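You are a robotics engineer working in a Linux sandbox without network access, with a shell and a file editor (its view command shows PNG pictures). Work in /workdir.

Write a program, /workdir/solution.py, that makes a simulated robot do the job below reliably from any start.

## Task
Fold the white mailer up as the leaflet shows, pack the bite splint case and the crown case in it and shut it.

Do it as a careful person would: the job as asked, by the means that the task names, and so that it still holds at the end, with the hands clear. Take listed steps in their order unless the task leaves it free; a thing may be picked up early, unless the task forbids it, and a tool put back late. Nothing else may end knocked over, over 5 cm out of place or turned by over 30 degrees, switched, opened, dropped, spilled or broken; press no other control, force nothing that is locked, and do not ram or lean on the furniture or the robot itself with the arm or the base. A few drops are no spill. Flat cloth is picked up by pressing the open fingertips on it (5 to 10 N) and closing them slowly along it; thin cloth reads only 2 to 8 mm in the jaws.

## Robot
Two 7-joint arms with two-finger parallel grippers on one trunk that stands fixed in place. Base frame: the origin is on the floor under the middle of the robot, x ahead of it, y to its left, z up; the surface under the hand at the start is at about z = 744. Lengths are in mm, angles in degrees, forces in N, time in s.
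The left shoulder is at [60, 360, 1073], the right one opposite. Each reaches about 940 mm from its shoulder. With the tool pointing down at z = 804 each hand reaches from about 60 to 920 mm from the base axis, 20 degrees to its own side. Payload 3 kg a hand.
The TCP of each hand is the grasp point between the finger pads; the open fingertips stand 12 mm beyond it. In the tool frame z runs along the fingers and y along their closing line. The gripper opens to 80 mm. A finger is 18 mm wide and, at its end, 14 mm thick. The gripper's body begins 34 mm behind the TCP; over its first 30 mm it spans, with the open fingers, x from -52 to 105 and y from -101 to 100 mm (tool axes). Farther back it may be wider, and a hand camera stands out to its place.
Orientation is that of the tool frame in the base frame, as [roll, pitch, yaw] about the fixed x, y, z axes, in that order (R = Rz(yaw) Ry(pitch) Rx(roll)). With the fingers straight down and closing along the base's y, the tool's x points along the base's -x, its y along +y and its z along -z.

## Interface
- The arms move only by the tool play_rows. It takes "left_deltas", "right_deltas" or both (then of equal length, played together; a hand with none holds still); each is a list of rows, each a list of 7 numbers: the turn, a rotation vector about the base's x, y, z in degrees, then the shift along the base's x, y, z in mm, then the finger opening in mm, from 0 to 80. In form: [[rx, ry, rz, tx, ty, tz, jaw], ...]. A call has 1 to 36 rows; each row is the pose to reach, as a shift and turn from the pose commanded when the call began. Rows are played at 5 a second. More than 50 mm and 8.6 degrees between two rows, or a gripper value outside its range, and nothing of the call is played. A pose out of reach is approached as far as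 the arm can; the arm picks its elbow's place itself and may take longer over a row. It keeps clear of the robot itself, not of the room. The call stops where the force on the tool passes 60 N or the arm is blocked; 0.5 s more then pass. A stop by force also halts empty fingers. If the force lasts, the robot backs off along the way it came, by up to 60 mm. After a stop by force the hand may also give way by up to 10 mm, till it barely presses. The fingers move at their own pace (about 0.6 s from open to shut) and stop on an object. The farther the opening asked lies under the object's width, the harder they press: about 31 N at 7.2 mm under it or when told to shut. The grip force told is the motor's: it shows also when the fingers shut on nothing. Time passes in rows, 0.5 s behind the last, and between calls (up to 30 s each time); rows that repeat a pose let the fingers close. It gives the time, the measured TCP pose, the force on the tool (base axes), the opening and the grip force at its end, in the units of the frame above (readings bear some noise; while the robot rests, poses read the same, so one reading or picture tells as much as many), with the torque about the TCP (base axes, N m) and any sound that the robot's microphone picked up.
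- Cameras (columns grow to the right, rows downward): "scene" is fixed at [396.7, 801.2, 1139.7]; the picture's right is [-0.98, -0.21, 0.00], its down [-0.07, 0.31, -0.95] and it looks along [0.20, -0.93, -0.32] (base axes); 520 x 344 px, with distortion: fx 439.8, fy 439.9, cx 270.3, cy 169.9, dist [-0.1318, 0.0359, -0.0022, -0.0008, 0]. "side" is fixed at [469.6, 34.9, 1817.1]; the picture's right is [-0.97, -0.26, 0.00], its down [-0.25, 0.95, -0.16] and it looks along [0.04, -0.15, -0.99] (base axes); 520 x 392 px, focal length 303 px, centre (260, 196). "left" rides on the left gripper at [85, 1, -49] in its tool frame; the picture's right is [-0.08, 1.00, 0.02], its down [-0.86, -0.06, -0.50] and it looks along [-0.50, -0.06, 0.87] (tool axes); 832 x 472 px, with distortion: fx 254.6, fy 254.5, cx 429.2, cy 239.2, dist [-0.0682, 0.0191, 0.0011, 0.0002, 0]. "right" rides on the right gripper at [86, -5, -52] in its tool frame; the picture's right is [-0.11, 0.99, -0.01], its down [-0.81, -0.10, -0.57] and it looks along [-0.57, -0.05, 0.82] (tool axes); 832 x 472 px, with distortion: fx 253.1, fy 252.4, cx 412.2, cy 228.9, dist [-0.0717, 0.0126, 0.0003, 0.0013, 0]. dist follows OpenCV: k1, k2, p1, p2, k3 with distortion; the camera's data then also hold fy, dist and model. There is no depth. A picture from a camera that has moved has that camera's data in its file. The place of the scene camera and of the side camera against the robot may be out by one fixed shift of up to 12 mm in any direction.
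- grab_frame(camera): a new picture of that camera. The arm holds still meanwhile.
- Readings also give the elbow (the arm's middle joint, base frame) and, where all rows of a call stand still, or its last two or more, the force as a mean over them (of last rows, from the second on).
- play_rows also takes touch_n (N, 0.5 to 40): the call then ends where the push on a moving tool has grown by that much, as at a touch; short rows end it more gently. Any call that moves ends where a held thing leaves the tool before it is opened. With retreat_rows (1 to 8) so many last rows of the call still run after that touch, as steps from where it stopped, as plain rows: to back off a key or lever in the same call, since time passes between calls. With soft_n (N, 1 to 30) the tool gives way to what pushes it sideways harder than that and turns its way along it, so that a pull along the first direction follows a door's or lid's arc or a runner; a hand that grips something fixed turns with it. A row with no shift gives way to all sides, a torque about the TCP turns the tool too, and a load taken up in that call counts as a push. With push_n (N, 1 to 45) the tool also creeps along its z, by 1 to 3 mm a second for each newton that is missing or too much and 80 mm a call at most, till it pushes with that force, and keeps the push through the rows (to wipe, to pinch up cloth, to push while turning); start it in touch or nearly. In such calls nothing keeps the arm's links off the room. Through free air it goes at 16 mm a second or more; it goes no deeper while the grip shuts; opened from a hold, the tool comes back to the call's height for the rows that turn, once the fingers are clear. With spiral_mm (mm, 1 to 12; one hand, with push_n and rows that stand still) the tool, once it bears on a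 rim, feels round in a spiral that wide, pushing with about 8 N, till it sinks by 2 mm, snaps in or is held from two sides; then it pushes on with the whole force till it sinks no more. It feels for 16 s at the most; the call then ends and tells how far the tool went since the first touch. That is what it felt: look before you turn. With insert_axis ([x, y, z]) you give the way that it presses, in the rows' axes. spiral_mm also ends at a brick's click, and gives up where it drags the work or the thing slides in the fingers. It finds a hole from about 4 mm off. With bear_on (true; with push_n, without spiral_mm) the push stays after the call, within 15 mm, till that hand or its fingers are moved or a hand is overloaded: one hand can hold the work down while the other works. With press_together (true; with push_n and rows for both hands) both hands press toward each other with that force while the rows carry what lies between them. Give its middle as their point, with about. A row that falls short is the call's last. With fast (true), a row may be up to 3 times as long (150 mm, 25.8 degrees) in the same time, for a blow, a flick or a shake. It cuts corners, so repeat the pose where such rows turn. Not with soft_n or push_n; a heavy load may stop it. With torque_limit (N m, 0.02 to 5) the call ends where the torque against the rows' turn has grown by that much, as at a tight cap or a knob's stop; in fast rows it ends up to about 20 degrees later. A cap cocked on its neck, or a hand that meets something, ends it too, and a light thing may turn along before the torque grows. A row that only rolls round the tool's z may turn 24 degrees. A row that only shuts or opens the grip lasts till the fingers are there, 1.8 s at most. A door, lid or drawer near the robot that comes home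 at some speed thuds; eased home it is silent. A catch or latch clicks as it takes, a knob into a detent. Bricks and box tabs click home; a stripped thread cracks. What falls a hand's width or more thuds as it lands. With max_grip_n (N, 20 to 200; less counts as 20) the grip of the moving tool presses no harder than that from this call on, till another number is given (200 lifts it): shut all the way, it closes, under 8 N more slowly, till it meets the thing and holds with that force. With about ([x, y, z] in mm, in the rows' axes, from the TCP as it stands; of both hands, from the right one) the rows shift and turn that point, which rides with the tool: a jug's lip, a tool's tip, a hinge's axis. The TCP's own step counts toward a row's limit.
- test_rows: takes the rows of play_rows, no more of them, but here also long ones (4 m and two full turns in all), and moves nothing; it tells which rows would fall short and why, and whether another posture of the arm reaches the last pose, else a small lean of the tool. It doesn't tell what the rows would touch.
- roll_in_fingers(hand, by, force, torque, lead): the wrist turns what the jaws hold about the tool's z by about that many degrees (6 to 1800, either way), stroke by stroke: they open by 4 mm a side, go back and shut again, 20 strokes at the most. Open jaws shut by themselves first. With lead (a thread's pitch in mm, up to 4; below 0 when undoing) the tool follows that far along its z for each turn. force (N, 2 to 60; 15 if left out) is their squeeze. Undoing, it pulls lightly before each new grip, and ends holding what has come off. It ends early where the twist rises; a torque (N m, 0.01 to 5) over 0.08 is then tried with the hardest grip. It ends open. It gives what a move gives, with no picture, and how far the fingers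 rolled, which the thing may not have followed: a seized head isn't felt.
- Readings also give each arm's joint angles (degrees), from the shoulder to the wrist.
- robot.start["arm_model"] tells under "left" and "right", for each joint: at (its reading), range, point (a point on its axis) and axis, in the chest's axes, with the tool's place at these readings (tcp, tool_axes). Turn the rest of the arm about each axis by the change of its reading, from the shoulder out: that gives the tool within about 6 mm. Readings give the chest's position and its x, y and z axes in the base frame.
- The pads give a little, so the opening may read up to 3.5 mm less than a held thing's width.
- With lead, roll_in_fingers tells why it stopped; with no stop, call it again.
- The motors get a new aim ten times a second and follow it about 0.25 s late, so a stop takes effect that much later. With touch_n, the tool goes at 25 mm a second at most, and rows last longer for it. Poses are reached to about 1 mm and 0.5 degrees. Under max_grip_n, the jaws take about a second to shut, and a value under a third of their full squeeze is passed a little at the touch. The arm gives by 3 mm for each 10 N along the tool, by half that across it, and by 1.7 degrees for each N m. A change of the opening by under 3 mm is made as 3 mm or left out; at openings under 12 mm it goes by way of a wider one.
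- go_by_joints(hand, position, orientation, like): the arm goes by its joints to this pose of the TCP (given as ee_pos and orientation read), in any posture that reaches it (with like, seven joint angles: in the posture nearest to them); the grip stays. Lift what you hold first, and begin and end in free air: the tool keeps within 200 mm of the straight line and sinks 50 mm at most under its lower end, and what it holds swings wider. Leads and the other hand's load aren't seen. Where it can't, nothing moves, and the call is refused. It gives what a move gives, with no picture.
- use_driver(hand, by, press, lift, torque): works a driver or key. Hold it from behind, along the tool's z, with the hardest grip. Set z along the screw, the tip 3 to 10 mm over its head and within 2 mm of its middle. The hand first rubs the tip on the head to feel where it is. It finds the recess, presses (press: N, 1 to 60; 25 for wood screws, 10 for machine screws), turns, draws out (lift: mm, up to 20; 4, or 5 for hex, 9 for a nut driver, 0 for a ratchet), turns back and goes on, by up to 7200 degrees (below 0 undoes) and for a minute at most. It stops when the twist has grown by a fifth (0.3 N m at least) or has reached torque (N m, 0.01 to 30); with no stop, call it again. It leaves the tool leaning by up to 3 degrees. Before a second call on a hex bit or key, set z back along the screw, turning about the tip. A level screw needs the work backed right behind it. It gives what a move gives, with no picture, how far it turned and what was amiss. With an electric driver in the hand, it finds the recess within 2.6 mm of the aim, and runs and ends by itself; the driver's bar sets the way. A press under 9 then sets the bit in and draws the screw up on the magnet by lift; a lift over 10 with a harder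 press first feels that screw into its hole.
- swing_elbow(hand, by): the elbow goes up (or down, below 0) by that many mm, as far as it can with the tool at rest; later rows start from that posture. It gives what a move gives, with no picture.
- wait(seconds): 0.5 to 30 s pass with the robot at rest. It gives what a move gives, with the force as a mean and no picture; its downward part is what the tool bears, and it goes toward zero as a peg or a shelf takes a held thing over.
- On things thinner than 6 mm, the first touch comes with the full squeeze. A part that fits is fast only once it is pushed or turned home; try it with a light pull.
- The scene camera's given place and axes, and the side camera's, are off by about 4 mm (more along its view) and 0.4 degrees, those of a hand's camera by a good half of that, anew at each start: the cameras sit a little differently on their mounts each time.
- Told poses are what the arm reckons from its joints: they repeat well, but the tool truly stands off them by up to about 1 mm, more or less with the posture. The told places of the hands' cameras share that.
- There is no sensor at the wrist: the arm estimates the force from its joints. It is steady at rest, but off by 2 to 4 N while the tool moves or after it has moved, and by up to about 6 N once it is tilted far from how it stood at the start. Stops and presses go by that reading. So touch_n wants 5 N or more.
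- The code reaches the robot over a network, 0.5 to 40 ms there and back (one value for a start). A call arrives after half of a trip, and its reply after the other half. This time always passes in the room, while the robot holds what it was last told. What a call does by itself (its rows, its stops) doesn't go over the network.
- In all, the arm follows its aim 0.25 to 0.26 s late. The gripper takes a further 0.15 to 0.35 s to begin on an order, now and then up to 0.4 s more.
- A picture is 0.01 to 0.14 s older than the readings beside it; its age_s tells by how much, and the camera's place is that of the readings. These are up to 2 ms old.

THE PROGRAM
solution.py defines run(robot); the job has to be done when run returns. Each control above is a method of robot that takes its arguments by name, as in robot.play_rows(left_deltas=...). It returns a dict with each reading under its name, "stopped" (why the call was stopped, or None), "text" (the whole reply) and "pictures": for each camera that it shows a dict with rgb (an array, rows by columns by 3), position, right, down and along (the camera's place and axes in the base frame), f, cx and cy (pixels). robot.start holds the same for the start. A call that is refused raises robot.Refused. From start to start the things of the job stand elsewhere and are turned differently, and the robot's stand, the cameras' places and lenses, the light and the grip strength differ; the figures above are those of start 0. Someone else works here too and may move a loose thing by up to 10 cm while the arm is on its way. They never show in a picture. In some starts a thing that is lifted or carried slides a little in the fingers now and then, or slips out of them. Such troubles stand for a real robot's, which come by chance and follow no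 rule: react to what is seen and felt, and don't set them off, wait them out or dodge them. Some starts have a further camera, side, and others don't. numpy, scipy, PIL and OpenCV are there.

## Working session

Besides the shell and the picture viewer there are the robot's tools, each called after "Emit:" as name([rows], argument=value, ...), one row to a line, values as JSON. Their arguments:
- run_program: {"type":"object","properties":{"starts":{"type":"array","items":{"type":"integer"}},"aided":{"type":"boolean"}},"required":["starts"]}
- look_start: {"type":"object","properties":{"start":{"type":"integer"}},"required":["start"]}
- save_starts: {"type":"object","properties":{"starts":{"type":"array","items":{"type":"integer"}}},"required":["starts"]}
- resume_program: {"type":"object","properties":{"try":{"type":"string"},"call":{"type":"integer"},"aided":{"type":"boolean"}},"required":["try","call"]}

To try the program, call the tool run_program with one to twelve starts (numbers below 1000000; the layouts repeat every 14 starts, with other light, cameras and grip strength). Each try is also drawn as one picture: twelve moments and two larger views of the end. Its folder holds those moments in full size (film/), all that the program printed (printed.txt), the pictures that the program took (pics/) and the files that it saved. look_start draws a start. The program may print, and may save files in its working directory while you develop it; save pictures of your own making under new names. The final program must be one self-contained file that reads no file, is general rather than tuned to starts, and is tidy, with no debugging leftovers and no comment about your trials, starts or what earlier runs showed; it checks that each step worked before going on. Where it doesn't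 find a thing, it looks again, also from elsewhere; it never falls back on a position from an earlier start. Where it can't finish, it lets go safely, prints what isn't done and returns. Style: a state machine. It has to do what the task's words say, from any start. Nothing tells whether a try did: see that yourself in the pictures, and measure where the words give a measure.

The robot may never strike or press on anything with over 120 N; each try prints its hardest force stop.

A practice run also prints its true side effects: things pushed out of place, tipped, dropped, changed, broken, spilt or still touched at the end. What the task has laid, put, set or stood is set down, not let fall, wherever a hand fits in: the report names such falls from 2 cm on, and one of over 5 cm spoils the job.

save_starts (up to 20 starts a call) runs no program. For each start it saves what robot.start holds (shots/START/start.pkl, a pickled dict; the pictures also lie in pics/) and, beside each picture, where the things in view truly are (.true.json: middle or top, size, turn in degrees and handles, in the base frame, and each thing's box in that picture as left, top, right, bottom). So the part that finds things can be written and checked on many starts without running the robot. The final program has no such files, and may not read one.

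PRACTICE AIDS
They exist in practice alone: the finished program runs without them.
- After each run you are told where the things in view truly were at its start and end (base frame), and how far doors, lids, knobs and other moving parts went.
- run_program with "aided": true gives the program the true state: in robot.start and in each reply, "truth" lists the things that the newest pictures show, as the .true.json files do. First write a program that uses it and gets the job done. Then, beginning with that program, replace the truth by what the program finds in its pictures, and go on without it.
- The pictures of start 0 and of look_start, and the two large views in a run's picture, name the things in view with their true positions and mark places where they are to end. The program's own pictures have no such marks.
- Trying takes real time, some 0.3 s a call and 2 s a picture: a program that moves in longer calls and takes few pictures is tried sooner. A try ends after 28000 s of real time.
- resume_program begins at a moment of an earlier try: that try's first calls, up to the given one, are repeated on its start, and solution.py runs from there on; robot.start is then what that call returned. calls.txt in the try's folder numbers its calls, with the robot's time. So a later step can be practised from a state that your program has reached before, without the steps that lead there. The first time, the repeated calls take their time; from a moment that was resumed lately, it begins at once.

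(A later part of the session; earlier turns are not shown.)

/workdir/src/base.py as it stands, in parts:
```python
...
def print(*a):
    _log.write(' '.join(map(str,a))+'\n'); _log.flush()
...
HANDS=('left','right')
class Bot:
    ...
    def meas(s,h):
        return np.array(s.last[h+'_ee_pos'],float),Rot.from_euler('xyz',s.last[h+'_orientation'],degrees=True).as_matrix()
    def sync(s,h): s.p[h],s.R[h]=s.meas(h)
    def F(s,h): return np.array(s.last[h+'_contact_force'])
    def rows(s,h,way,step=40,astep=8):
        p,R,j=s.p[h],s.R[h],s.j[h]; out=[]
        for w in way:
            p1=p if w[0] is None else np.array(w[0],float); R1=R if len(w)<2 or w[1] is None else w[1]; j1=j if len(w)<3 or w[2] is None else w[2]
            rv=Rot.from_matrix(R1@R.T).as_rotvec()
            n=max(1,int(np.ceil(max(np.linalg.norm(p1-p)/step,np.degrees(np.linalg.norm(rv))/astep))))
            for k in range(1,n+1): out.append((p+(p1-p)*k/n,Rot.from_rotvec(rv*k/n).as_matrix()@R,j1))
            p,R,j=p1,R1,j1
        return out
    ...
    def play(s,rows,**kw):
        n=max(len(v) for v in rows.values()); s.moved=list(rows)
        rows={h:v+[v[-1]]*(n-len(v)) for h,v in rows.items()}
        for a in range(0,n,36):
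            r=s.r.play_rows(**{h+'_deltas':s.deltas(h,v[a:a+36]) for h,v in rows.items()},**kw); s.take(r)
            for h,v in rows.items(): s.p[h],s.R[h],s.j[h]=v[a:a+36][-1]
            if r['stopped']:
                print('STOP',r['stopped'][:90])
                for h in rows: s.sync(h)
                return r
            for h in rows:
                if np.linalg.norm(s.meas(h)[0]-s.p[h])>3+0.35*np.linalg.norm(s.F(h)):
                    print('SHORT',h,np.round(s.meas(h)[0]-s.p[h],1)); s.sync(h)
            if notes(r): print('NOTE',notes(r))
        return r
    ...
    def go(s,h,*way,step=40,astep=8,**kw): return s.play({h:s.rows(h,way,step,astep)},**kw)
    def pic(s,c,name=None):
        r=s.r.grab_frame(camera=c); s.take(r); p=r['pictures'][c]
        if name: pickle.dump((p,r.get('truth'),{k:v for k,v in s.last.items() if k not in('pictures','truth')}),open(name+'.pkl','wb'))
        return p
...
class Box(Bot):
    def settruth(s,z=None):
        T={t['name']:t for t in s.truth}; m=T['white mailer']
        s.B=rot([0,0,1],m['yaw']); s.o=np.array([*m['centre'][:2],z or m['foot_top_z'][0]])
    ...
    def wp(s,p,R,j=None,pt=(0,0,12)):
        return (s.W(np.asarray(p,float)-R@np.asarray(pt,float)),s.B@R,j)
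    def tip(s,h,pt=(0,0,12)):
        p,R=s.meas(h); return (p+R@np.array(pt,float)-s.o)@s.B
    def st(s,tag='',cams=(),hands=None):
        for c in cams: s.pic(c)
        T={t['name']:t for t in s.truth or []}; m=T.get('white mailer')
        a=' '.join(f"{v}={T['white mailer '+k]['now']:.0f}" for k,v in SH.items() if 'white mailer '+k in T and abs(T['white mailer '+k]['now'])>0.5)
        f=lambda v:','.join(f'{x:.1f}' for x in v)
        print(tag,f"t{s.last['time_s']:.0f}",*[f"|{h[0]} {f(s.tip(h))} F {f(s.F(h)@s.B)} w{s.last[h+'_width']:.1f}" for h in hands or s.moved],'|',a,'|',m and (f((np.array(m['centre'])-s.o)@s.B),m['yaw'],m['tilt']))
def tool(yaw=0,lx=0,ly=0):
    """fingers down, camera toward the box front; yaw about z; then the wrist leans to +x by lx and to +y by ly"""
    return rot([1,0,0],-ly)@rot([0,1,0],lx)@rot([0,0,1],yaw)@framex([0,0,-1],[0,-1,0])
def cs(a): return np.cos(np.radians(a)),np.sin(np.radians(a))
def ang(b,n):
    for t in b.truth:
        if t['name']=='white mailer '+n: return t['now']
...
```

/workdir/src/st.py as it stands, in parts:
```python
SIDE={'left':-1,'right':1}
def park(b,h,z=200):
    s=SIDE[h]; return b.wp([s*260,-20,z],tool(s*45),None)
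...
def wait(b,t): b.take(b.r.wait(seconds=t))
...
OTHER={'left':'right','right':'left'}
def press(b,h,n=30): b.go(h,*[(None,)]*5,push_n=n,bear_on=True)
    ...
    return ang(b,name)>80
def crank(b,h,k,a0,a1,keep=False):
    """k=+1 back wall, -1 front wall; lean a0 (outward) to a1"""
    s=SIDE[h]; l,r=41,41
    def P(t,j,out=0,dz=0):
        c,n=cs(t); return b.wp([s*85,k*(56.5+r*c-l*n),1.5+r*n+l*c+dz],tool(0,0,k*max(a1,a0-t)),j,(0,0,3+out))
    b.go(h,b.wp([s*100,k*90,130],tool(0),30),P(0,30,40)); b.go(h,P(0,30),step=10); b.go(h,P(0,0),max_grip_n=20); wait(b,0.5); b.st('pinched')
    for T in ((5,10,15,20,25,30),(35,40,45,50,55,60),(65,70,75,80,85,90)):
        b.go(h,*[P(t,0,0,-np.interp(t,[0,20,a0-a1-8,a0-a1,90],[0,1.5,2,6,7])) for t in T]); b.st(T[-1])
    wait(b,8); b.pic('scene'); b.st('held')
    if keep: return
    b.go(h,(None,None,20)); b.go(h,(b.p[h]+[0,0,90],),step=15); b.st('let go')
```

```bash
cd /workdir && cat $(./L)/log.txt | cut -c1-220
```

```text
STOP stopped in row 11 (left hand): the force on the tool changed by as much as was asked; the 
table 748.8
caged t16 |l -150.9,-66.5,1.0 F -6.8,-4.0,-0.2 w0.0 |r 150.5,65.7,-0.3 F 6.7,3.8,0.2 w0.0 | LFe=1 | ('-0.9,0.4,1.2', -156.0, 0)
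moved t20 |l -150.9,-64.9,0.1 F -5.3,1.0,1.2 w0.0 |r 150.4,65.1,-0.1 F 4.5,1.3,-1.0 w0.0 | RBe=1 | ('0.0,1.0,1.2', -91.0, 0)
let go t23 |l -158.1,-74.6,29.8 F -0.7,0.4,-0.8 w0.0 |r 157.3,73.7,29.9 F -2.1,0.3,-3.1 w0.0 | RBe=1 | ('0.0,0.0,1.2', -90.0, 0)
lift t38 |l -35.7,-87.5,5.3 F -11.4,-5.3,27.5 w24.0 |r 132.0,-84.0,35.5 F 9.3,-3.0,6.8 w0.0 | RFe=48 RBe=1 | ('1.0,-0.0,1.2', -90.0, 0)
158 t56 |r 61.5,-84.8,13.4 F 0.5,0.7,1.2 w0.0 | RFe=157 RBe=1 | ('1.0,1.0,1.2', -90.0, 0)
SHORT left [ -0.7  -3.8 -11.2]
free t68 |l -146.2,-84.7,68.8 F 0.7,0.6,0.1 w24.0 | RFe=93 RBe=1 | ('1.0,-0.0,1.2', -90.0, 0)
lift t84 |l -34.8,90.3,5.4 F -10.3,-8.9,27.8 w24.0 |r 132.4,85.0,36.3 F 10.2,-4.5,6.6 w0.0 | RBe=50 | ('3.0,2.0,1.2', -90.0, 0)
158 t103 |r 61.1,83.8,12.8 F 2.1,1.5,1.9 w0.0 | RFe=93 RBe=158 | ('3.0,3.0,1.2', -90.0, 0)
SHORT left [ -0.4  -5.1 -15.3]
free t115 |l -144.9,83.6,64.7 F 0.1,-0.6,0.4 w24.0 | RBe=94 | ('4.0,2.0,1.2', -90.0, 0)
lift t131 |l -132.1,85.0,35.0 F -8.0,-1.5,4.0 w0.0 |r 33.8,90.0,4.4 F 11.2,-7.1,28.0 w24.0 | LBe=46 RBe=94 | ('2.0,4.0,1.2', -90.0, 0)
158 t150 |l -62.1,85.0,12.7 F -1.0,-1.7,1.7 w0.0 | LBe=158 RBe=94 | ('1.0,4.0,1.2', -90.0, 0)
SHORT right [ -0.7   6.1 -15.7]
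free t162 |r 143.9,83.3,64.3 F -0.3,1.3,-0.6 w24.0 | RFe=93 LBe=94 RBe=94 | ('1.0,4.0,1.2', -90.0, 0)
lift t177 |l -129.1,-82.8,31.4 F -2.7,-0.4,1.5 w0.0 |r 35.7,-86.7,4.7 F 11.2,-4.9,28.1 w24.0 | LFe=51 RFe=93 LBe=94 RBe=94 | ('0.0,4.0,1.2', -90.0, 0)
158 t195 |l -61.7,-83.0,12.7 F -1.1,-1.2,1.8 w0.0 | LFe=158 RFe=93 LBe=94 RBe=94 | ('0.0,4.0,1.2', -90.0, 0)
SHORT right [  0.1   3.6 -10.6]
free t207 |r 146.4,-83.9,69.4 F -1.6,-0.5,-1.1 w24.0 | LFe=94 RFe=93 LBe=94 RBe=94 | ('0.0,4.0,1.2', -90.0, 0)
pinched t218 |r 84.9,-93.0,33.5 F -2.0,-2.0,-0.9 w2.8 | LFe=94 RFe=90 LBe=94 RBe=94 | ('0.0,4.0,1.2', -90.0, 0)
30 t220 |r 85.0,-70.7,48.9 F 1.8,-4.5,5.8 w2.8 | F=28 LFe=94 RFe=90 LBe=94 RBe=94 | ('0.0,7.0,1.2', -90.0, 0)
60 t221 |r 85.2,-45.1,52.5 F 4.3,-3.6,24.2 w2.8 | F=58 LFe=94 RFe=90 LBe=94 RBe=94 | ('1.0,6.0,1.2', -90.0, 0)
90 t223 |r 85.2,-16.5,35.6 F 2.3,4.1,17.6 w2.8 | F=87 LFe=94 RFe=89 LBe=94 RBe=94 | ('0.0,7.0,1.2', -90.0, 0)
held t232 |r 85.2,-15.9,34.8 F 1.2,5.5,13.3 w2.8 | F=88 LFe=94 RFe=89 LBe=94 RBe=94 | ('0.0,6.0,1.2', -90.0, 0)
SHORT right [ 4.  -0.2  7.3]
SHORT right [-3.7 -0.9 -8.4]
let go t235 |r 86.0,-19.7,116.6 F -0.5,1.4,-1.7 w19.8 | F=50 LFe=94 RFe=89 LBe=94 RBe=94 | ('0.0,6.0,1.2', -90.0, 0)
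SHORT right [-4.9 -2.   8.8]
NOTE ['right hand out of reach, approached as far as the arm can: row 9 (row 9: the arm is stretched; short by 10.0 mm and 5.0 degrees)']
pinched t244 |r 85.2,90.3,35.4 F 0.4,1.5,-0.1 w2.8 | F=50 RFe=89 LBe=94 RBe=90 | ('1.0,7.0,1.2', -90.0, 0)
30 t246 |r 85.4,70.2,47.1 F -1.2,0.7,0.4 w2.8 | F=50 B=26 RFe=89 LBe=94 RBe=90 | ('1.0,6.0,3.2', -90.0, 2)
60 t248 |r 84.7,44.3,45.3 F -0.1,4.1,4.3 w2.8 | F=50 B=41 LFe=94 RFe=89 LBe=94 RBe=90 | ('-0.0,-10.0,1.2', -90.0, 0)
SHORT right [ 3.9  0.9 14.5]
90 t249 |r 84.1,21.3,41.2 F 2.0,0.9,28.4 w3.0 | F=49 B=52 LFe=94 RFe=89 LBe=94 RBe=90 | ('-1.0,-21.0,1.2', -90.0, 0)
held t258 |r 83.9,18.9,39.0 F 1.4,-2.9,26.5 w2.8 | F=49 B=55 LFe=94 RFe=89 LBe=94 RBe=90 | ('-0.0,-22.0,1.2', -90.0, 0)
```

```bash
cd /workdir && python3 - <<'E'
s=open('src/st.py').read()
k=s.index("def crank(")
s=s[:k]+'''def chain(a,t,i,l,off=1.5):
    p=np.array([88.3,1.5])+63*np.array(cs(a))+6.9*np.array(cs(a+t)); c,n=cs(a+t+i)
    return p+l*np.array([c,n])+off*np.array([n,-c])
def locate(b):
    b.pic('side'); b.settruth(b.o[2]); print('box',b.o,np.degrees(np.arctan2(b.B[1,0],b.B[0,0])))
def inner(b,h):
    s=SIDE[h]; g=OTHER[h]; RG=tool(-s*90,-s*18)
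    def H(z): return b.wp([s*22,0,z],RG,60,(9,0,12))
    def Q(e,l,lean=0,dz=0):
        x,z=chain(0,0,e,l); return b.wp([s*x,0,z+dz],tool(0,s*lean),0,(0,14*s,12))
    def P(a,t,i,l,d=0,dz=0):
        x,z=chain(a,t,i,l); return b.wp([s*x,0,z+dz],tool(s*90,s*20),0,(-9,0,12-d))
    b.play({h:b.rows(h,[Q(0,80,0,100)]),g:b.rows(g,[b.wp([-s*120,0,130],RG,60)])})
    b.play({h:b.rows(h,[Q(0,72,0,70),Q(0,72,0,15)],20),g:b.rows(g,[H(120),H(15)],20)})
    b.go(g,H(3),step=4); press(b,g)
    b.go(h,Q(0,69,0,-.5),Q(0,63,0,-.5),step=4)
    b.go(h,Q(0,56,0,-.5),step=2); b.st('squeeze',['side'])
    b.go(h,*[Q(e,56,e*0.3) for e in (0,1,2,3,4,6,8,10,12,15)]); b.st('15')
    b.go(h,*[Q(e,55.5,e*0.3) for e in (18,21,25,30,35,40,45,50)]); b.st('lift',hands=HANDS)
    wait(b,5)
    b.go(h,Q(50,68,15),Q(35,80,10),step=5); b.st('off')
    b.go(h,P(0,0,30,80),P(0,0,20,70,10))
    for A in ((0,0,24,60,10),(15,8,33,60,13),(28,18,40,45),(40,32,45,45),(46,48,50,45),(46,60,60,46),(35,72,72,50,0,5),(20,82,82,52,0,7),(6,90,90,52,0,7)):
        b.go(h,P(*A),step=4); b.st(A)
    wait(b,8); b.st()
    b.go(h,P(25,65,65,52),P(25,52,52,55),P(25,40,40,70),step=10); b.go(h,b.wp([s*200,0,130],tool(s*45),0)); b.go(g,H(120),b.wp([-s*120,0,130],RG,60)); b.st('free')
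    return ang(b,h+' inner wall')>35
def crank(b,h,k,a0,a1,keep=False):
    """k=+1 back wall, -1 front wall; lean a0 (outward) to a1"""
    s=SIDE[h]; l,r=41,41
    def P(t,j,out=0,dz=0):
        c,n=cs(t); return b.wp([s*85,k*(56.5+r*c-l*n),1.5+r*n+l*c+dz],tool(0,0,k*max(a1,a0-t)),j,(0,0,3+out))
    b.go(h,b.wp([s*100,k*90,130],tool(0),30),P(0,30,0,45)); b.go(h,P(0,30),step=10); b.go(h,P(0,0),max_grip_n=20); wait(b,0.5); b.st('pinched')
    b.go(h,*[P(t,0,0,-t/10) for t in (5,10,15,20)]); b.st(20)
    b.go(h,*[P(t,0,0,-2) for t in np.arange(23,91,2.5)],push_n=20); b.st(90)
    wait(b,8); b.st('held')
    if keep: return
    b.sync(h); b.go(h,(b.p[h]+[-40,0,1],),step=8)
    b.go(h,(None,None,16)); b.go(h,(b.p[h]+[0,0,90],),step=15); b.st('let go')
def holdears(b,g):
    s=SIDE[g]; R=tool(s*45,s*12)
    def C(t,dz=0):
        c,n=cs(t); return b.wp([s*83,-56.5-45.5*c+51*n+5.5,1.5+45.5*n+51*c+dz],R,0)
    t0=ang(b,'front wall')
    b.go(g,b.wp([s*150,-60,150],R,0),C(t0,50)); b.go(g,C(t0,8),step=12); b.go(g,C(t0,-10),step=1.5,touch_n=6); b.st('touch')
    dz=b.tip(g)[2]-(C(t0)[0]+b.B@R@[0,0,12]-b.o)[2]
    b.go(g,*[C(t,dz) for t in np.linspace(t0,91,20)],push_n=15); b.st('pressed',hands=HANDS); b.sync(g); press(b,g,20); b.st()
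def roll(b,h):
    s=SIDE[h]
    def T(x,z,lean,j,out=0): return b.wp([s*x,-4,z],tool(0,s*lean),j,(0,-s*j/2,12+out))
    def A(a,r=54,out=0,off=1.5):
        c,n=cs(a); return T(88.3+r*c+off*n,1.5+r*n-off*c,35,80,out)
    b.go(h,b.wp([s*170,-20,150],tool(0,s*20),80),A(14,66,70)); b.go(h,A(14,66),step=10); b.st('beside',['scene'])
    for W in ([A(16,59),A(25,56),A(40),A(55)],[A(70),A(80),A(90)],[T(90,53,25,70),T(90,52,20,60),T(90,48,12,52)],[T(90,38,10,48),T(90,30,8,42)],[T(90,26,5,32),T(90,24,2,22)],[T(90,24,0,15)],[T(89.8,24,0,10)],[T(87,24,0,4)]):
        r=b.go(h,*W,step=4,astep=3); b.st('roll',hands=HANDS)
    b.pic('scene')
'''
open('src/st.py','w').write(s)
s=open('src/base.py').read()
s=s.replace("if np.linalg.norm(s.meas(h)[0]-s.p[h])>3+0.35*np.linalg.norm(s.F(h)):","if 'push_n' in kw: s.sync(h)\n                elif np.linalg.norm(s.meas(h)[0]-s.p[h])>3+0.35*np.linalg.norm(s.F(h)):")
s=s.replace("out.append((p+(p1-p)*k/n,Rot.from_rotvec(rv*k/n).as_matrix()@R,j1))","out.append((p+(p1-p)*k/n,Rot.from_rotvec(rv*k/n).as_matrix()@R,j1 if step>8 else j+(j1-j)*k/n))")
open('src/base.py','w').write(s)
E
grep -n "" runs/019_start5/calls.txt | sed -n '60,72p' | cut -c1-150
```

```text
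60:60 182.5 s wait
61:61 184.5 s play_rows
62:62 187.6 s play_rows
63:63 195.1 s play_rows
64:64 203.7 s wait
65:65 205.6 s play_rows
66:66 207.2 s play_rows
67:67 209.0 s play_rows
68:68 212.8 s play_rows
69:69 214.3 s play_rows
70:70 216.9 s play_rows
71:71 217.9 s wait
72:72 219.6 s play_rows
```

```bash
cd /workdir && cat > src/m.py <<'E'
def run(robot):
    b=Box(robot); b.o=np.array([0,0,748.8]); locate(b)
    for h in ('left','right'):
        if not inner(b,h): return
    b.go('left',park(b,'left')); locate(b)
    crank(b,'right',-1,28,-30); locate(b); crank(b,'right',1,42,-10,True); locate(b)
    holdears(b,'left')
    b.go('right',(None,None,16)); b.go('right',(b.p['right']+[0,0,90],),step=15); b.st('let go'); locate(b)
    roll(b,'right')
E
./mk
```

```text
(no output)
```

Emit:
resume_program(try="019_start5", call=66, aided=true)

```text
start 5: the program ran to its end; ended at 269 s after 26 calls; force stops 0; side effects: none; picture: runs/020_start5/film.png
truly, at the start (base frame, mm): white mailer middle [614.0, 45.0, 750.0], turned -156.0 degrees; bite splint case middle [566.0, -358.0, 759.0], turned 80.0 degrees; white mailer inside top [616.0, 41.0, 752.0], turned -156.0 degrees; crown case middle [642.0, 339.0, 758.0], turned -21.0 degrees; white mailer right lid wing middle [594.0, -156.0, 750.0], turned to 0.0 degrees (shut 90.0, open 0.0); white mailer right back ear middle [549.0, -79.0, 750.0], turned to 0.0 degrees (shut 90.0, open 0.0); white mailer right inner wall middle [441.0, -33.0, 750.0], turned to -0.0 degrees (shut 90.0, open 0.0); white mailer right wall top middle [473.0, -18.0, 750.0], turned to -0.0 degrees (shut 90.0, open 0.0); white mailer left front ear middle [679.0, 169.0, 750.0], turned to -0.0 degrees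 (shut 90.0, open 0.0); white mailer right outer wall middle [504.0, -4.0, 750.0], turned to -0.0 degrees (shut 90.0, open 0.0); white mailer front wall middle [578.0, 125.0, 750.0], turned to 0.0 degrees (shut 90.0, open 0.0); white mailer lid middle [685.0, -114.0, 750.0], turned to -0.0 degrees (shut 90.0, open 0.0); white mailer back wall middle [650.0, -35.0, 750.0], turned to -0.0 degrees (shut 90.0, open 0.0); white mailer tuck flap middle [719.0, -189.0, 750.0], turned to -0.0 degrees (shut 90.0, open 0.0); white mailer left outer wall middle [723.0, 94.0, 750.0], turned to -0.0 degrees (shut 90.0, open 0.0); white mailer left wall top middle [755.0, 109.0, 750.0], turned to 0.0 degrees (shut 90.0, open 0.0)
truly, at the end (base frame, mm): white mailer middle [595.0, 2.0, 750.0], turned -90.0 degrees; bite splint case middle [566.0, -358.0, 759.0], turned 80.0 degrees; white mailer inside top [599.0, 2.0, 752.0], turned -90.0 degrees; crown case middle [642.0, 339.0, 758.0], turned -21.0 degrees; white mailer left inner wall middle [595.0, 128.0, 837.0], turned to -5.4 degrees (shut 90.0, open 0.0); white mailer left wall top middle [595.0, 102.0, 815.0], turned to -38.5 degrees (shut 90.0, open 0.0); white mailer right outer wall middle [596.0, -118.0, 750.0], turned to 0.0 degrees (shut 90.0, open 0.0); white mailer right wall top middle [596.0, -152.0, 750.0], turned to 0.0 degrees (shut 90.0, open 0.0); white mailer right front ear middle [509.0, -81.0, 775.0], turned to 93.1 degrees (shut 90.0, open 0.0); white mailer right back ear middle [682.0, -81.0, 775.0], turned to 93.7 degrees (shut 90.0, open 0.0); white mailer right inner wall middle [596.0, -187.0, 750.0], turned to -0.0 degrees (shut 90.0, open 0.0); white mailer left outer wall middle [595.0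, 95.0, 782.0], turned to 82.4 degrees (shut 90.0, open 0.0); white mailer left front ear middle [508.0, 85.0, 775.0], turned to 94.0 degrees (shut 90.0, open 0.0); white mailer left back ear middle [682.0, 86.0, 775.0], turned to 93.7 degrees (shut 90.0, open 0.0); white mailer front wall middle [508.0, 2.0, 750.0], turned to 0.0 degrees (shut 90.0, open 0.0); white mailer back wall middle [683.0, 3.0, 750.0], turned to -0.0 degrees (shut 90.0, open 0.0)
truly, parts that move: white mailer right lid wing turns from 90 (shut) to 0 (open) degrees: 0 at the start, 0 to 0.1 on the way, 0.1 at the end; white mailer right back ear turns from 90 (shut) to 0 (open) degrees: 0 at the start, 0 to 158.3 on the way, 93.7 at the end; white mailer right inner wall turns from 90 (shut) to 0 (open) degrees: -0 at the start, -0 to -0 on the way, -0 at the end; white mailer right wall top turns from 90 (shut) to 0 (open) degrees: -0 at the start, -0 to -0 on the way, 0 at the end; white mailer left front ear turns from 90 (shut) to 0 (open) degrees: -0 at the start, -0 to 158.3 on the way, 94 at the end; white mailer right outer wall turns from 90 (shut) to 0 (open) degrees: -0 at the start, -0 to -0 on the way, 0 at the end; white mailer front wall turns from 90 (shut) to 0 (open) degrees: 0 at the start, 0 to 0.2 on the way, 0 at the end; white mailer lid turns from 90 (shut) to 0 (open) degrees: -0 at the start, -0 to -0 on the way, 0 at the end
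```

```bash
cd /workdir && cat $(./L)/log.txt | sed 's/ [LR][FB]e=9[0-9]//g' | cut -c1-220
```

```text
box [594.    0.  748.8] -89.99999999999999
squeeze t220 |l -233.7,-1.5,0.2 F -13.3,0.7,0.0 w0.0 | | ('-2.0,1.0,1.2', -90.0, 0)
15 t223 |l -231.6,-1.3,14.0 F -11.5,-1.2,0.4 w0.0 | Lt=6 Li=7 | ('-2.0,1.0,1.2', -90.0, 0)
lift t225 |l -212.8,-1.2,43.6 F -10.9,-2.8,6.5 w0.0 |r -32.6,2.1,4.6 F 10.9,-4.7,26.6 w60.0 | Lt=9 Li=39 | ('-2.0,1.0,1.2', -90.0, 0)
off t232 |l -237.7,-1.8,44.9 F 1.0,0.5,-1.0 w0.0 | Li=19 | ('-2.0,1.0,1.2', -90.0, 0)
(0, 0, 24, 60, 10) t237 |l -221.6,-1.2,13.8 F -7.2,-1.6,2.6 w0.0 | Li=24 | ('-2.0,1.0,1.2', -90.0, 0)
(15, 8, 33, 60, 13) t240 |l -194.2,-1.7,54.7 F -0.8,2.1,-2.6 w0.0 | Lo=12 Lt=10 Li=38 | ('-2.0,2.0,1.2', -90.0, 0)
(28, 18, 40, 45) t243 |l -162.0,-1.6,78.6 F -2.1,1.1,-1.2 w0.0 | Lo=35 Lt=10 Li=37 | ('-2.0,2.0,1.2', -90.0, 0)
(40, 32, 45, 45) t246 |l -128.2,-0.9,86.8 F -2.6,-0.5,-1.4 w0.0 | Lo=62 Lt=7 Li=31 | ('-2.0,2.0,1.2', -90.0, 0)
(46, 48, 50, 45) t248 |l -105.2,-1.1,78.5 F -2.4,0.1,0.0 w0.0 | Lo=82 Lt=5 Li=26 | ('-2.0,2.0,1.2', -90.0, 0)
(46, 60, 60, 46) t249 |l -93.2,-0.6,68.2 F -1.9,-1.9,10.5 w0.0 | Lo=95 Lt=1 Li=22 | ('-2.0,2.0,1.2', -90.0, 0)
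SHORT left [-0.6 -4.3 17.6]
(35, 72, 72, 50, 0, 5) t251 |l -91.9,-0.5,66.2 F 0.9,-6.0,38.1 w0.0 | Lo=99 Lt=-31 Li=24 | ('-2.0,2.0,1.2', -90.0, 0)
SHORT left [ -0.5   4.9 -15.3]
(20, 82, 82, 52, 0, 7) t253 |l -107.5,-0.5,16.3 F -3.4,-0.9,4.7 w0.0 | Lo=142 Lt=-78 Li=-28 | ('-2.0,2.0,1.2', -90.0, 0)
(6, 90, 90, 52, 0, 7) t254 |l -107.4,-0.1,14.8 F -5.1,-2.8,4.9 w0.0 | Lo=142 Lt=-79 Li=-29 | ('-2.0,2.0,1.2', -90.0, 0)
 t262 |l -107.4,0.0,14.5 F -5.3,-2.4,4.8 w0.0 | Lo=142 Lt=-79 Li=-29 | ('-2.0,2.0,1.2', -90.0, 0)
SHORT right [ -2.7   2.3 -13.3]
free t269 |r 117.6,-2.7,116.7 F -1.0,-0.5,-0.6 w60.0 | Lo=82 Lt=-38 Li=-5 | ('-2.0,1.0,1.2', -90.0, 0)
```

```bash
cd /workdir && python3 - <<'E'
s=open('src/st.py').read()
i=s.index("def inner(b,h)"); k=s.index("def crank(")
s=s[:i]+'''def inner(b,h):
    s=SIDE[h]; g=OTHER[h]; RG=tool(-s*90,-s*12)
    def H(z): return b.wp([0,0,z],RG,60,(9,0,12))
    def Q(e,l,dz=0):
        t=np.interp(e,[0,15,90,130,180],[0,7,15,50,90]); lean=np.interp(e,[0,55,100],[0,32,0])
        x,z=chain(0,t,e-t,l); return b.wp([s*x,0,z+dz],tool(0,s*lean),0,(0,14*s,12))
    b.play({h:b.rows(h,[Q(0,80,100)]),g:b.rows(g,[b.wp([-s*120,0,130],RG,60)])})
    b.play({h:b.rows(h,[Q(0,72,70),Q(0,72,15)],20),g:b.rows(g,[H(120),H(15)],20)})
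    b.go(g,H(3),step=4); press(b,g)
    b.go(h,Q(0,69,-.5),Q(0,63,-.5),step=4)
    b.go(h,Q(0,55.5,-.5),step=2); b.st('squeeze',['side'])
    b.go(h,*[Q(e,55.5) for e in (0,1,2,3,4,6,8,10,12,15,18,21,25,30,35,40,45,50)]); b.st('50')
    b.go(h,*[Q(e,55.5) for e in range(55,86,5)]); b.st('85',hands=HANDS)
    b.go(g,H(30),step=8); b.go(g,H(130),b.wp([-s*200,0,130],RG,60)); b.st('holder off')
    for E in ((90,95,100,105),(110,115,120),(125,130,135),(140,150,160),(170,180)):
        b.go(h,*[Q(e,np.interp(e,[90,110,130,160],[55.5,57,55,50])) for e in E]); b.st(E[-1])
    wait(b,8); b.st()
    b.go(h,Q(150,55),Q(120,62),Q(104,70),Q(104,120),step=10); b.st('free')
    return ang(b,h+' inner wall')>35
'''+s[k:]
i=s.index("def roll(b,h)")
s=s[:i]+'''def roll(b,h):
    s=SIDE[h]
    def T(x,z,lean,j,out=0): return b.wp([s*x,-4,z],tool(0,s*lean),j,(0,-s*j/2,12+out))
    def A(a,r,off=1.5,lean=35):
        c,n=cs(a); return T(88.3+r*c+off*n,1.5+r*n-off*c,lean,80)
    b.go(h,T(180,120,22,80),T(180,40,22,80)); b.go(h,T(175,12,22,80),T(162,5,22,80),step=6); b.st('beside',['scene'])
    for W in ([A(0,65,-3.5,22)],[A(a,65,-3.5+a/8,22+a/2) for a in(2,4,7,10,15,20,25)],[A(30,64,1),A(40,58),A(55,54)],[A(70,54),A(80,54),A(90,54)],[T(90,53,25,70),T(90,52,20,60),T(90,48,12,52)],[T(90,38,10,48),T(90,30,8,42)],[T(90,26,5,32),T(90,24,2,22)],[T(90,24,0,15)],[T(89.8,24,0,10)],[T(87,24,0,4)]):
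        r=b.go(h,*W,step=4,astep=3); b.st('roll',hands=HANDS)
    b.pic('scene')
'''
open('src/st.py','w').write(s)
E
./mk
```

```text
(no output)
```

Emit:
resume_program(try="019_start5", call=66, aided=true)

```text
start 5: the program ran to its end; ended at 289 s after 37 calls; force stops 0; side effects: none; picture: runs/021_start5/film.png
truly, at the start (base frame, mm): white mailer middle [614.0, 45.0, 750.0], turned -156.0 degrees; bite splint case middle [566.0, -358.0, 759.0], turned 80.0 degrees; white mailer inside top [616.0, 41.0, 752.0], turned -156.0 degrees; crown case middle [642.0, 339.0, 758.0], turned -21.0 degrees; white mailer right lid wing middle [594.0, -156.0, 750.0], turned to 0.0 degrees (shut 90.0, open 0.0); white mailer right back ear middle [549.0, -79.0, 750.0], turned to 0.0 degrees (shut 90.0, open 0.0); white mailer right inner wall middle [441.0, -33.0, 750.0], turned to -0.0 degrees (shut 90.0, open 0.0); white mailer right wall top middle [473.0, -18.0, 750.0], turned to -0.0 degrees (shut 90.0, open 0.0); white mailer left front ear middle [679.0, 169.0, 750.0], turned to -0.0 degrees (shut 90.0, open 0.0); white mailer right outer wall middle [504.0, -4.0, 750.0], turned to -0.0 degrees (shut 90.0, open 0.0); white mailer front wall middle [578.0, 125.0, 750.0], turned to 0.0 degrees (shut 90.0, open 0.0); white mailer lid middle [685.0, -114.0, 750.0], turned to -0.0 degrees (shut 90.0, open 0.0); white mailer back wall middle [650.0, -35.0, 750.0], turned to -0.0 degrees (shut 90.0, open 0.0); white mailer tuck flap middle [719.0, -189.0, 750.0], turned to -0.0 degrees (shut 90.0, open 0.0); white mailer left outer wall middle [723.0, 94.0, 750.0], turned to -0.0 degrees (shut 90.0, open 0.0); white mailer left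 wall top middle [755.0, 109.0, 750.0], turned to 0.0 degrees (shut 90.0, open 0.0)
truly, at the end (base frame, mm): white mailer middle [594.0, 6.0, 750.0], turned -90.0 degrees; bite splint case middle [566.0, -358.0, 759.0], turned 80.0 degrees; white mailer inside top [598.0, 6.0, 752.0], turned -90.0 degrees; crown case middle [642.0, 339.0, 758.0], turned -21.0 degrees; white mailer left inner wall middle [594.0, 158.0, 782.0], turned to 91.7 degrees (shut 90.0, open 0.0); white mailer right wall top middle [594.0, -149.0, 750.0], turned to 0.0 degrees (shut 90.0, open 0.0); white mailer right outer wall middle [594.0, -114.0, 750.0], turned to 0.0 degrees (shut 90.0, open 0.0); white mailer right inner wall middle [594.0, -183.0, 750.0], turned to -0.0 degrees (shut 90.0, open 0.0); white mailer left wall top middle [594.0, 161.0, 751.0], turned to 9.3 degrees (shut 90.0, open 0.0); white mailer right back ear middle [681.0, -77.0, 775.0], turned to 93.7 degrees (shut 90.0, open 0.0); white mailer right front ear middle [507.0, -78.0, 775.0], turned to 93.0 degrees (shut 90.0, open 0.0); white mailer left outer wall middle [594.0, 126.0, 750.0], turned to 0.0 degrees (shut 90.0, open 0.0); white mailer left back ear middle [680.0, 89.0, 775.0], turned to 93.7 degrees (shut 90.0, open 0.0); white mailer left front ear middle [507.0, 89.0, 775.0], turned to 93.9 degrees (shut 90.0, open 0.0); white mailer back wall middle [682.0, 6.0, 750.0], turned to -0.0 degrees (shut 90.0, open 0.0); white mailer front wall middle [506.0, 6.0, 750.0], turned to 0.0 degrees (shut 90.0, open 0.0)
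truly, parts that move: white mailer right lid wing turns from 90 (shut) to 0 (open) degrees: 0 at the start, 0 to 0.1 on the way, 0.1 at the end; white mailer right back ear turns from 90 (shut) to 0 (open) degrees: 0 at the start, 0 to 93.7 on the way, 93.7 at the end; white mailer right inner wall turns from 90 (shut) to 0 (open) degrees: -0 at the start, -0 to -0 on the way, -0 at the end; white mailer right wall top turns from 90 (shut) to 0 (open) degrees: -0 at the start, -0 to -0 on the way, 0 at the end; white mailer left front ear turns from 90 (shut) to 0 (open) degrees: -0 at the start, -0 to 94 on the way, 93.9 at the end; white mailer right outer wall turns from 90 (shut) to 0 (open) degrees: -0 at the start, -0 to -0 on the way, 0 at the end; white mailer front wall turns from 90 (shut) to 0 (open) degrees: 0 at the start, 0 to 0 on the way, 0 at the end; white mailer lid turns from 90 (shut) to 0 (open) degrees: -0 at the start, -0 to -0 on the way, -0 at the end
```

```bash
cd /workdir && cat $(./L)/log.txt | sed 's/ [LR][FB]e=9[0-9]//g' | cut -c1-220
```

```text
box [594.    0.  748.8] -89.99999999999999
squeeze t220 |l -232.7,-2.0,0.2 F -11.7,-0.4,1.6 w0.0 | | ('-1.0,1.0,1.2', -90.0, 0)
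50 t224 |l -210.3,-1.4,41.4 F -9.7,-5.5,6.1 w0.0 | Lt=12 Li=37 | ('-1.0,1.0,1.2', -90.0, 0)
85 t226 |l -178.8,-1.2,59.6 F -4.5,-1.1,5.8 w0.0 |r -9.4,1.3,3.6 F 7.5,-5.5,29.0 w60.0 | Lt=4 Li=80 | ('-1.0,1.0,1.2', -90.0, 0)
SHORT right [ -1.2   2.2 -12.9]
holder off t230 |r 199.8,-0.5,130.7 F -0.4,0.8,-1.4 w60.0 | Lt=2 Li=82 | ('-1.0,1.0,1.2', -90.0, 0)
105 t231 |l -158.1,-1.6,61.7 F -2.9,1.1,1.9 w0.0 | Lt=7 Li=96 | ('0.0,1.0,1.2', -90.0, 0)
120 t232 |l -142.7,-1.1,56.5 F -0.9,0.8,4.0 w0.0 | Lt=8 Li=110 | ('0.0,1.0,1.2', -90.0, 0)
135 t233 |l -130.8,-0.9,48.4 F 0.2,0.1,4.5 w0.0 | Lt=7 Li=124 | ('0.0,1.0,1.2', -90.0, 0)
160 t234 |l -120.7,-1.2,27.7 F -0.0,-0.5,3.1 w0.0 | Lt=7 Li=149 | ('-6.0,0.0,1.2', -90.0, 0)
180 t235 |l -115.3,-1.7,10.6 F -0.5,-0.8,4.1 w0.0 | Lt=21 Li=154 | ('-7.0,-1.0,1.2', -90.0, 0)
 t244 |l -115.3,-1.6,10.7 F -0.2,-0.6,3.6 w0.0 | Lt=21 Li=154 | ('-6.0,-1.0,1.2', -90.0, 0)
free t247 |l -143.9,-1.3,121.6 F -0.1,0.5,-1.5 w0.0 | Lt=9 Li=92 | ('-7.0,-1.0,1.2', -90.0, 0)
squeeze t259 |r 227.9,-0.3,0.5 F 0.5,0.1,-0.5 w0.0 | Lt=9 Li=92 | ('-6.0,0.0,1.2', -90.0, 0)
50 t264 |r 207.1,0.1,37.9 F 0.4,0.5,-1.5 w0.0 | Lt=9 Li=92 | ('-6.0,0.0,1.2', -90.0, 0)
85 t266 |l 10.3,0.1,4.4 F -10.4,-8.0,28.2 w60.4 |r 178.4,0.4,56.1 F -0.6,-0.5,-0.5 w0.0 | Lt=9 Li=92 | ('-6.0,0.0,1.2', -90.0, 0)
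SHORT left [ -1.3  -1.8 -13. ]
holder off t270 |l -199.6,-0.7,129.5 F -1.0,0.9,-0.4 w60.4 | Lt=9 Li=92 | ('-6.0,0.0,1.2', -90.0, 0)
105 t272 |r 158.7,0.6,59.7 F -1.0,-0.1,-1.2 w0.0 | Lt=9 Li=92 | ('-6.0,0.0,1.2', -90.0, 0)
120 t273 |r 144.7,0.4,55.5 F 0.2,-0.5,-1.9 w0.0 | Lt=9 Li=92 | ('-6.0,0.0,1.2', -90.0, 0)
135 t274 |r 132.5,0.6,46.8 F 0.5,-0.2,-0.3 w0.0 | Lt=9 Li=92 | ('-6.0,0.0,1.2', -90.0, 0)
160 t276 |r 120.5,-0.5,26.7 F 0.2,-1.0,-0.4 w0.0 | Lt=9 Li=92 | ('-6.0,0.0,1.2', -90.0, 0)
180 t277 |r 116.0,0.8,9.7 F -0.5,0.2,0.2 w0.0 | Lt=9 Li=92 | ('-6.0,0.0,1.2', -90.0, 0)
 t285 |r 115.9,0.8,10.0 F -0.4,0.6,0.7 w0.0 | Lt=9 Li=92 | ('-6.0,0.0,1.2', -90.0, 0)
free t289 |r 144.4,0.5,121.8 F -0.7,0.1,-1.3 w0.0 | Lt=9 Li=92 | ('-6.0,0.0,1.2', -90.0, 0)
```

```bash
cd /workdir && python3 - <<'E'
s=open('src/st.py').read()
i=s.index("def inner(b,h)"); k=s.index("def crank(")
s=s[:i]+s[k:]
i=s.index("def roll(b,h)")
s=s[:i]+'''def roll(b,h,y=-4):
    s=SIDE[h]
    def Q(a,t,i,l,lean,dz=0,d=0,j=0,e=14):
        x,z=chain(a,t,i,l); return b.wp([s*x,y,z+dz],tool(0,s*lean),j,(0,s*(e+j/2),12-d))
    def L(e,l,dz=0):
        t=np.interp(e,[0,15,50],[0,7,11]); return Q(0,t,e-t,l,min(e*0.58,32),dz)
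    def T(x,z,lean,j): return b.wp([s*x,y,z],tool(0,s*lean),j,(0,-s*j/2,12))
    b.go(h,L(0,80,130),L(0,72,70)); b.go(h,L(0,72,15),step=15)
    b.go(h,L(0,69,-.5),L(0,63,-.5),step=4)
    b.go(h,L(0,55.5,-.5),step=2); b.st('squeeze',['side'],HANDS)
    b.go(h,*[L(e,55.5) for e in (0,1,2,3,4,6,8,10,12,15,18,21,25,30,35,40,45,50,55,60)]); b.st('60',hands=HANDS)
    wait(b,6)
    b.go(h,L(60,68),Q(0,4,30,72,25),Q(0,4,22,68,25,0,8),step=5); b.st('off')
    if ang(b,h+' inner wall')<10: return False
    for W in ([Q(0,4,26,60,25,0,8)],[Q(15,8,35,60,32,0,9)],[Q(30,7,36,50,35)],[Q(45,7,36,49,35),Q(60,7,36,48,35)],[Q(75,7,36,48,35),Q(90,7,36,48,32)]):
        b.go(h,*W,step=4,astep=3); b.st('raise',hands=HANDS)
    b.go(h,Q(90,7,36,48,25,j=70),step=2); b.st('opened')
    for W in ([Q(92,12,50,40,25,j=70,e=0)],[Q(92,26,50,40,23,j=67,e=0),Q(92,40,50,40,22,j=64,e=0)],[T(96,40,18,58),T(91.7,35,15,50)],[T(90,28,8,37)],[T(90,24,3,24)],[T(90,24,0,15)],[T(89.8,24,0,10)],[T(87,24,0,4)]):
        b.go(h,*W,step=3,astep=2); b.st('roll',hands=HANDS)
    b.pic('scene')
    b.go(h,T(100,24,0,30)); b.go(h,T(100,120,0,30),step=15); b.st('let go',['scene'])
    return True
'''
open('src/st.py','w').write(s)
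E
cat > src/m.py <<'E'
def run(robot):
    b=Box(robot); b.o=np.array([0,0,748.8])
    b.go('left',park(b,'left')); locate(b)
    crank(b,'right',-1,28,-30); locate(b); crank(b,'right',1,42,-10,True); locate(b)
    holdears(b,'left')
    b.go('right',(None,None,16)); b.go('right',(b.p['right']+[0,0,90],),step=15); b.st('let go'); locate(b)
    roll(b,'right')
E
./mk
```

```text
(no output)
```

Emit:
resume_program(try="019_start5", call=66, aided=true)

```text
start 5: the program crashed; ended at 207 s after 0 calls; force stops 0; side effects: none; picture: runs/022_start5/film.png
truly, at the start (base frame, mm): white mailer middle [614.0, 45.0, 750.0], turned -156.0 degrees; bite splint case middle [566.0, -358.0, 759.0], turned 80.0 degrees; white mailer inside top [616.0, 41.0, 752.0], turned -156.0 degrees; crown case middle [642.0, 339.0, 758.0], turned -21.0 degrees; white mailer right lid wing middle [594.0, -156.0, 750.0], turned to 0.0 degrees (shut 90.0, open 0.0); white mailer right back ear middle [549.0, -79.0, 750.0], turned to 0.0 degrees (shut 90.0, open 0.0); white mailer right inner wall middle [441.0, -33.0, 750.0], turned to -0.0 degrees (shut 90.0, open 0.0); white mailer right wall top middle [473.0, -18.0, 750.0], turned to -0.0 degrees (shut 90.0, open 0.0); white mailer left front ear middle [679.0, 169.0, 750.0], turned to -0.0 degrees (shut 90.0, open 0.0); white mailer right outer wall middle [504.0, -4.0, 750.0], turned to -0.0 degrees (shut 90.0, open 0.0); white mailer front wall middle [578.0, 125.0, 750.0], turned to 0.0 degrees (shut 90.0, open 0.0); white mailer lid middle [685.0, -114.0, 750.0], turned to -0.0 degrees (shut 90.0, open 0.0); white mailer back wall middle [650.0, -35.0, 750.0], turned to -0.0 degrees (shut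 90.0, open 0.0); white mailer tuck flap middle [719.0, -189.0, 750.0], turned to -0.0 degrees (shut 90.0, open 0.0); white mailer left outer wall middle [723.0, 94.0, 750.0], turned to -0.0 degrees (shut 90.0, open 0.0); white mailer left wall top middle [755.0, 109.0, 750.0], turned to 0.0 degrees (shut 90.0, open 0.0)
truly, at the end (base frame, mm): white mailer middle [594.0, 0.0, 750.0], turned -90.0 degrees; bite splint case middle [566.0, -358.0, 759.0], turned 80.0 degrees; white mailer inside top [598.0, 0.0, 752.0], turned -90.0 degrees; crown case middle [642.0, 339.0, 758.0], turned -21.0 degrees; white mailer right front ear middle [508.0, -84.0, 775.0], turned to 93.1 degrees (shut 90.0, open 0.0); white mailer right wall top middle [595.0, -155.0, 750.0], turned to 0.0 degrees (shut 90.0, open 0.0); white mailer left front ear middle [507.0, 83.0, 775.0], turned to 94.0 degrees (shut 90.0, open 0.0); white mailer right outer wall middle [595.0, -120.0, 750.0], turned to 0.0 degrees (shut 90.0, open 0.0); white mailer right inner wall middle [595.0, -189.0, 750.0], turned to -0.0 degrees (shut 90.0, open 0.0); white mailer left inner wall middle [593.0, 189.0, 750.0], turned to 0.0 degrees (shut 90.0, open 0.0); white mailer left wall top middle [593.0, 155.0, 750.0], turned to 0.0 degrees (shut 90.0, open 0.0); white mailer left outer wall middle [593.0, 120.0, 750.0], turned to 0.1 degrees (shut 90.0, open 0.0); white mailer front wall middle [506.0, 0.0, 750.0], turned to 0.0 degrees (shut 90.0, open 0.0); white mailer right back ear middle [681.0, -83.0, 775.0], turned to 93.7 degrees (shut 90.0, open 0.0); white mailer left back ear middle [680.0, 84.0, 775.0], turned to 93.7 degrees (shut 90.0, open 0.0); white mailer back wall middle [682.0, 0.0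, 750.0], turned to -0.0 degrees (shut 90.0, open 0.0)
truly, parts that move: white mailer right lid wing turns from 90 (shut) to 0 (open) degrees: 0 at the start, 0 to 0 on the way, 0 at the end; white mailer right back ear turns from 90 (shut) to 0 (open) degrees: 0 at the start, 0 to 93.7 on the way, 93.7 at the end; white mailer right inner wall turns from 90 (shut) to 0 (open) degrees: -0 at the start, -0 to -0 on the way, -0 at the end; white mailer right wall top turns from 90 (shut) to 0 (open) degrees: -0 at the start, -0 to -0 on the way, 0 at the end; white mailer left front ear turns from 90 (shut) to 0 (open) degrees: -0 at the start, -0 to 94 on the way, 94 at the end; white mailer right outer wall turns from 90 (shut) to 0 (open) degrees: -0 at the start, -0 to -0 on the way, 0 at the end; white mailer front wall turns from 90 (shut) to 0 (open) degrees: 0 at the start, 0 to 0 on the way, 0 at the end; white mailer lid turns from 90 (shut) to 0 (open) degrees: -0 at the start, -0 to -0 on the way, -0 at the end
Traceback (most recent call last):
  File "solution.py", line 187, in run
    b.go('left',park(b,'left')); locate(b)
                ~~~~^^^^^^^^^^
  File "solution.py", line 99, in park
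    s=SIDE[h]; return b.wp([s*260,-20,z],tool(s*45),None)
                      ~~~~^^^^^^^^^^^^^^^^^^^^^^^^^^^^^^^
  File "solution.py", line 73, in wp
    return (s.W(np.asarray(p,float)-R@np.asarray(pt,float)),s.B@R,j)
            ~~~^^^^^^^^^^^^^^^^^^^^^^^^^^^^^^^^^^^^^^^^^^^^
  File "solution.py", line 71, in W
    def W(s,p): return s.o+s.B@np.asarray(p,float)
                           ^^^
AttributeError: 'Box' object has no attribute 'B'
```

```bash
cd /workdir && cat $(./L)/log.txt | cut -c1-220
```

```text
(no output)
```

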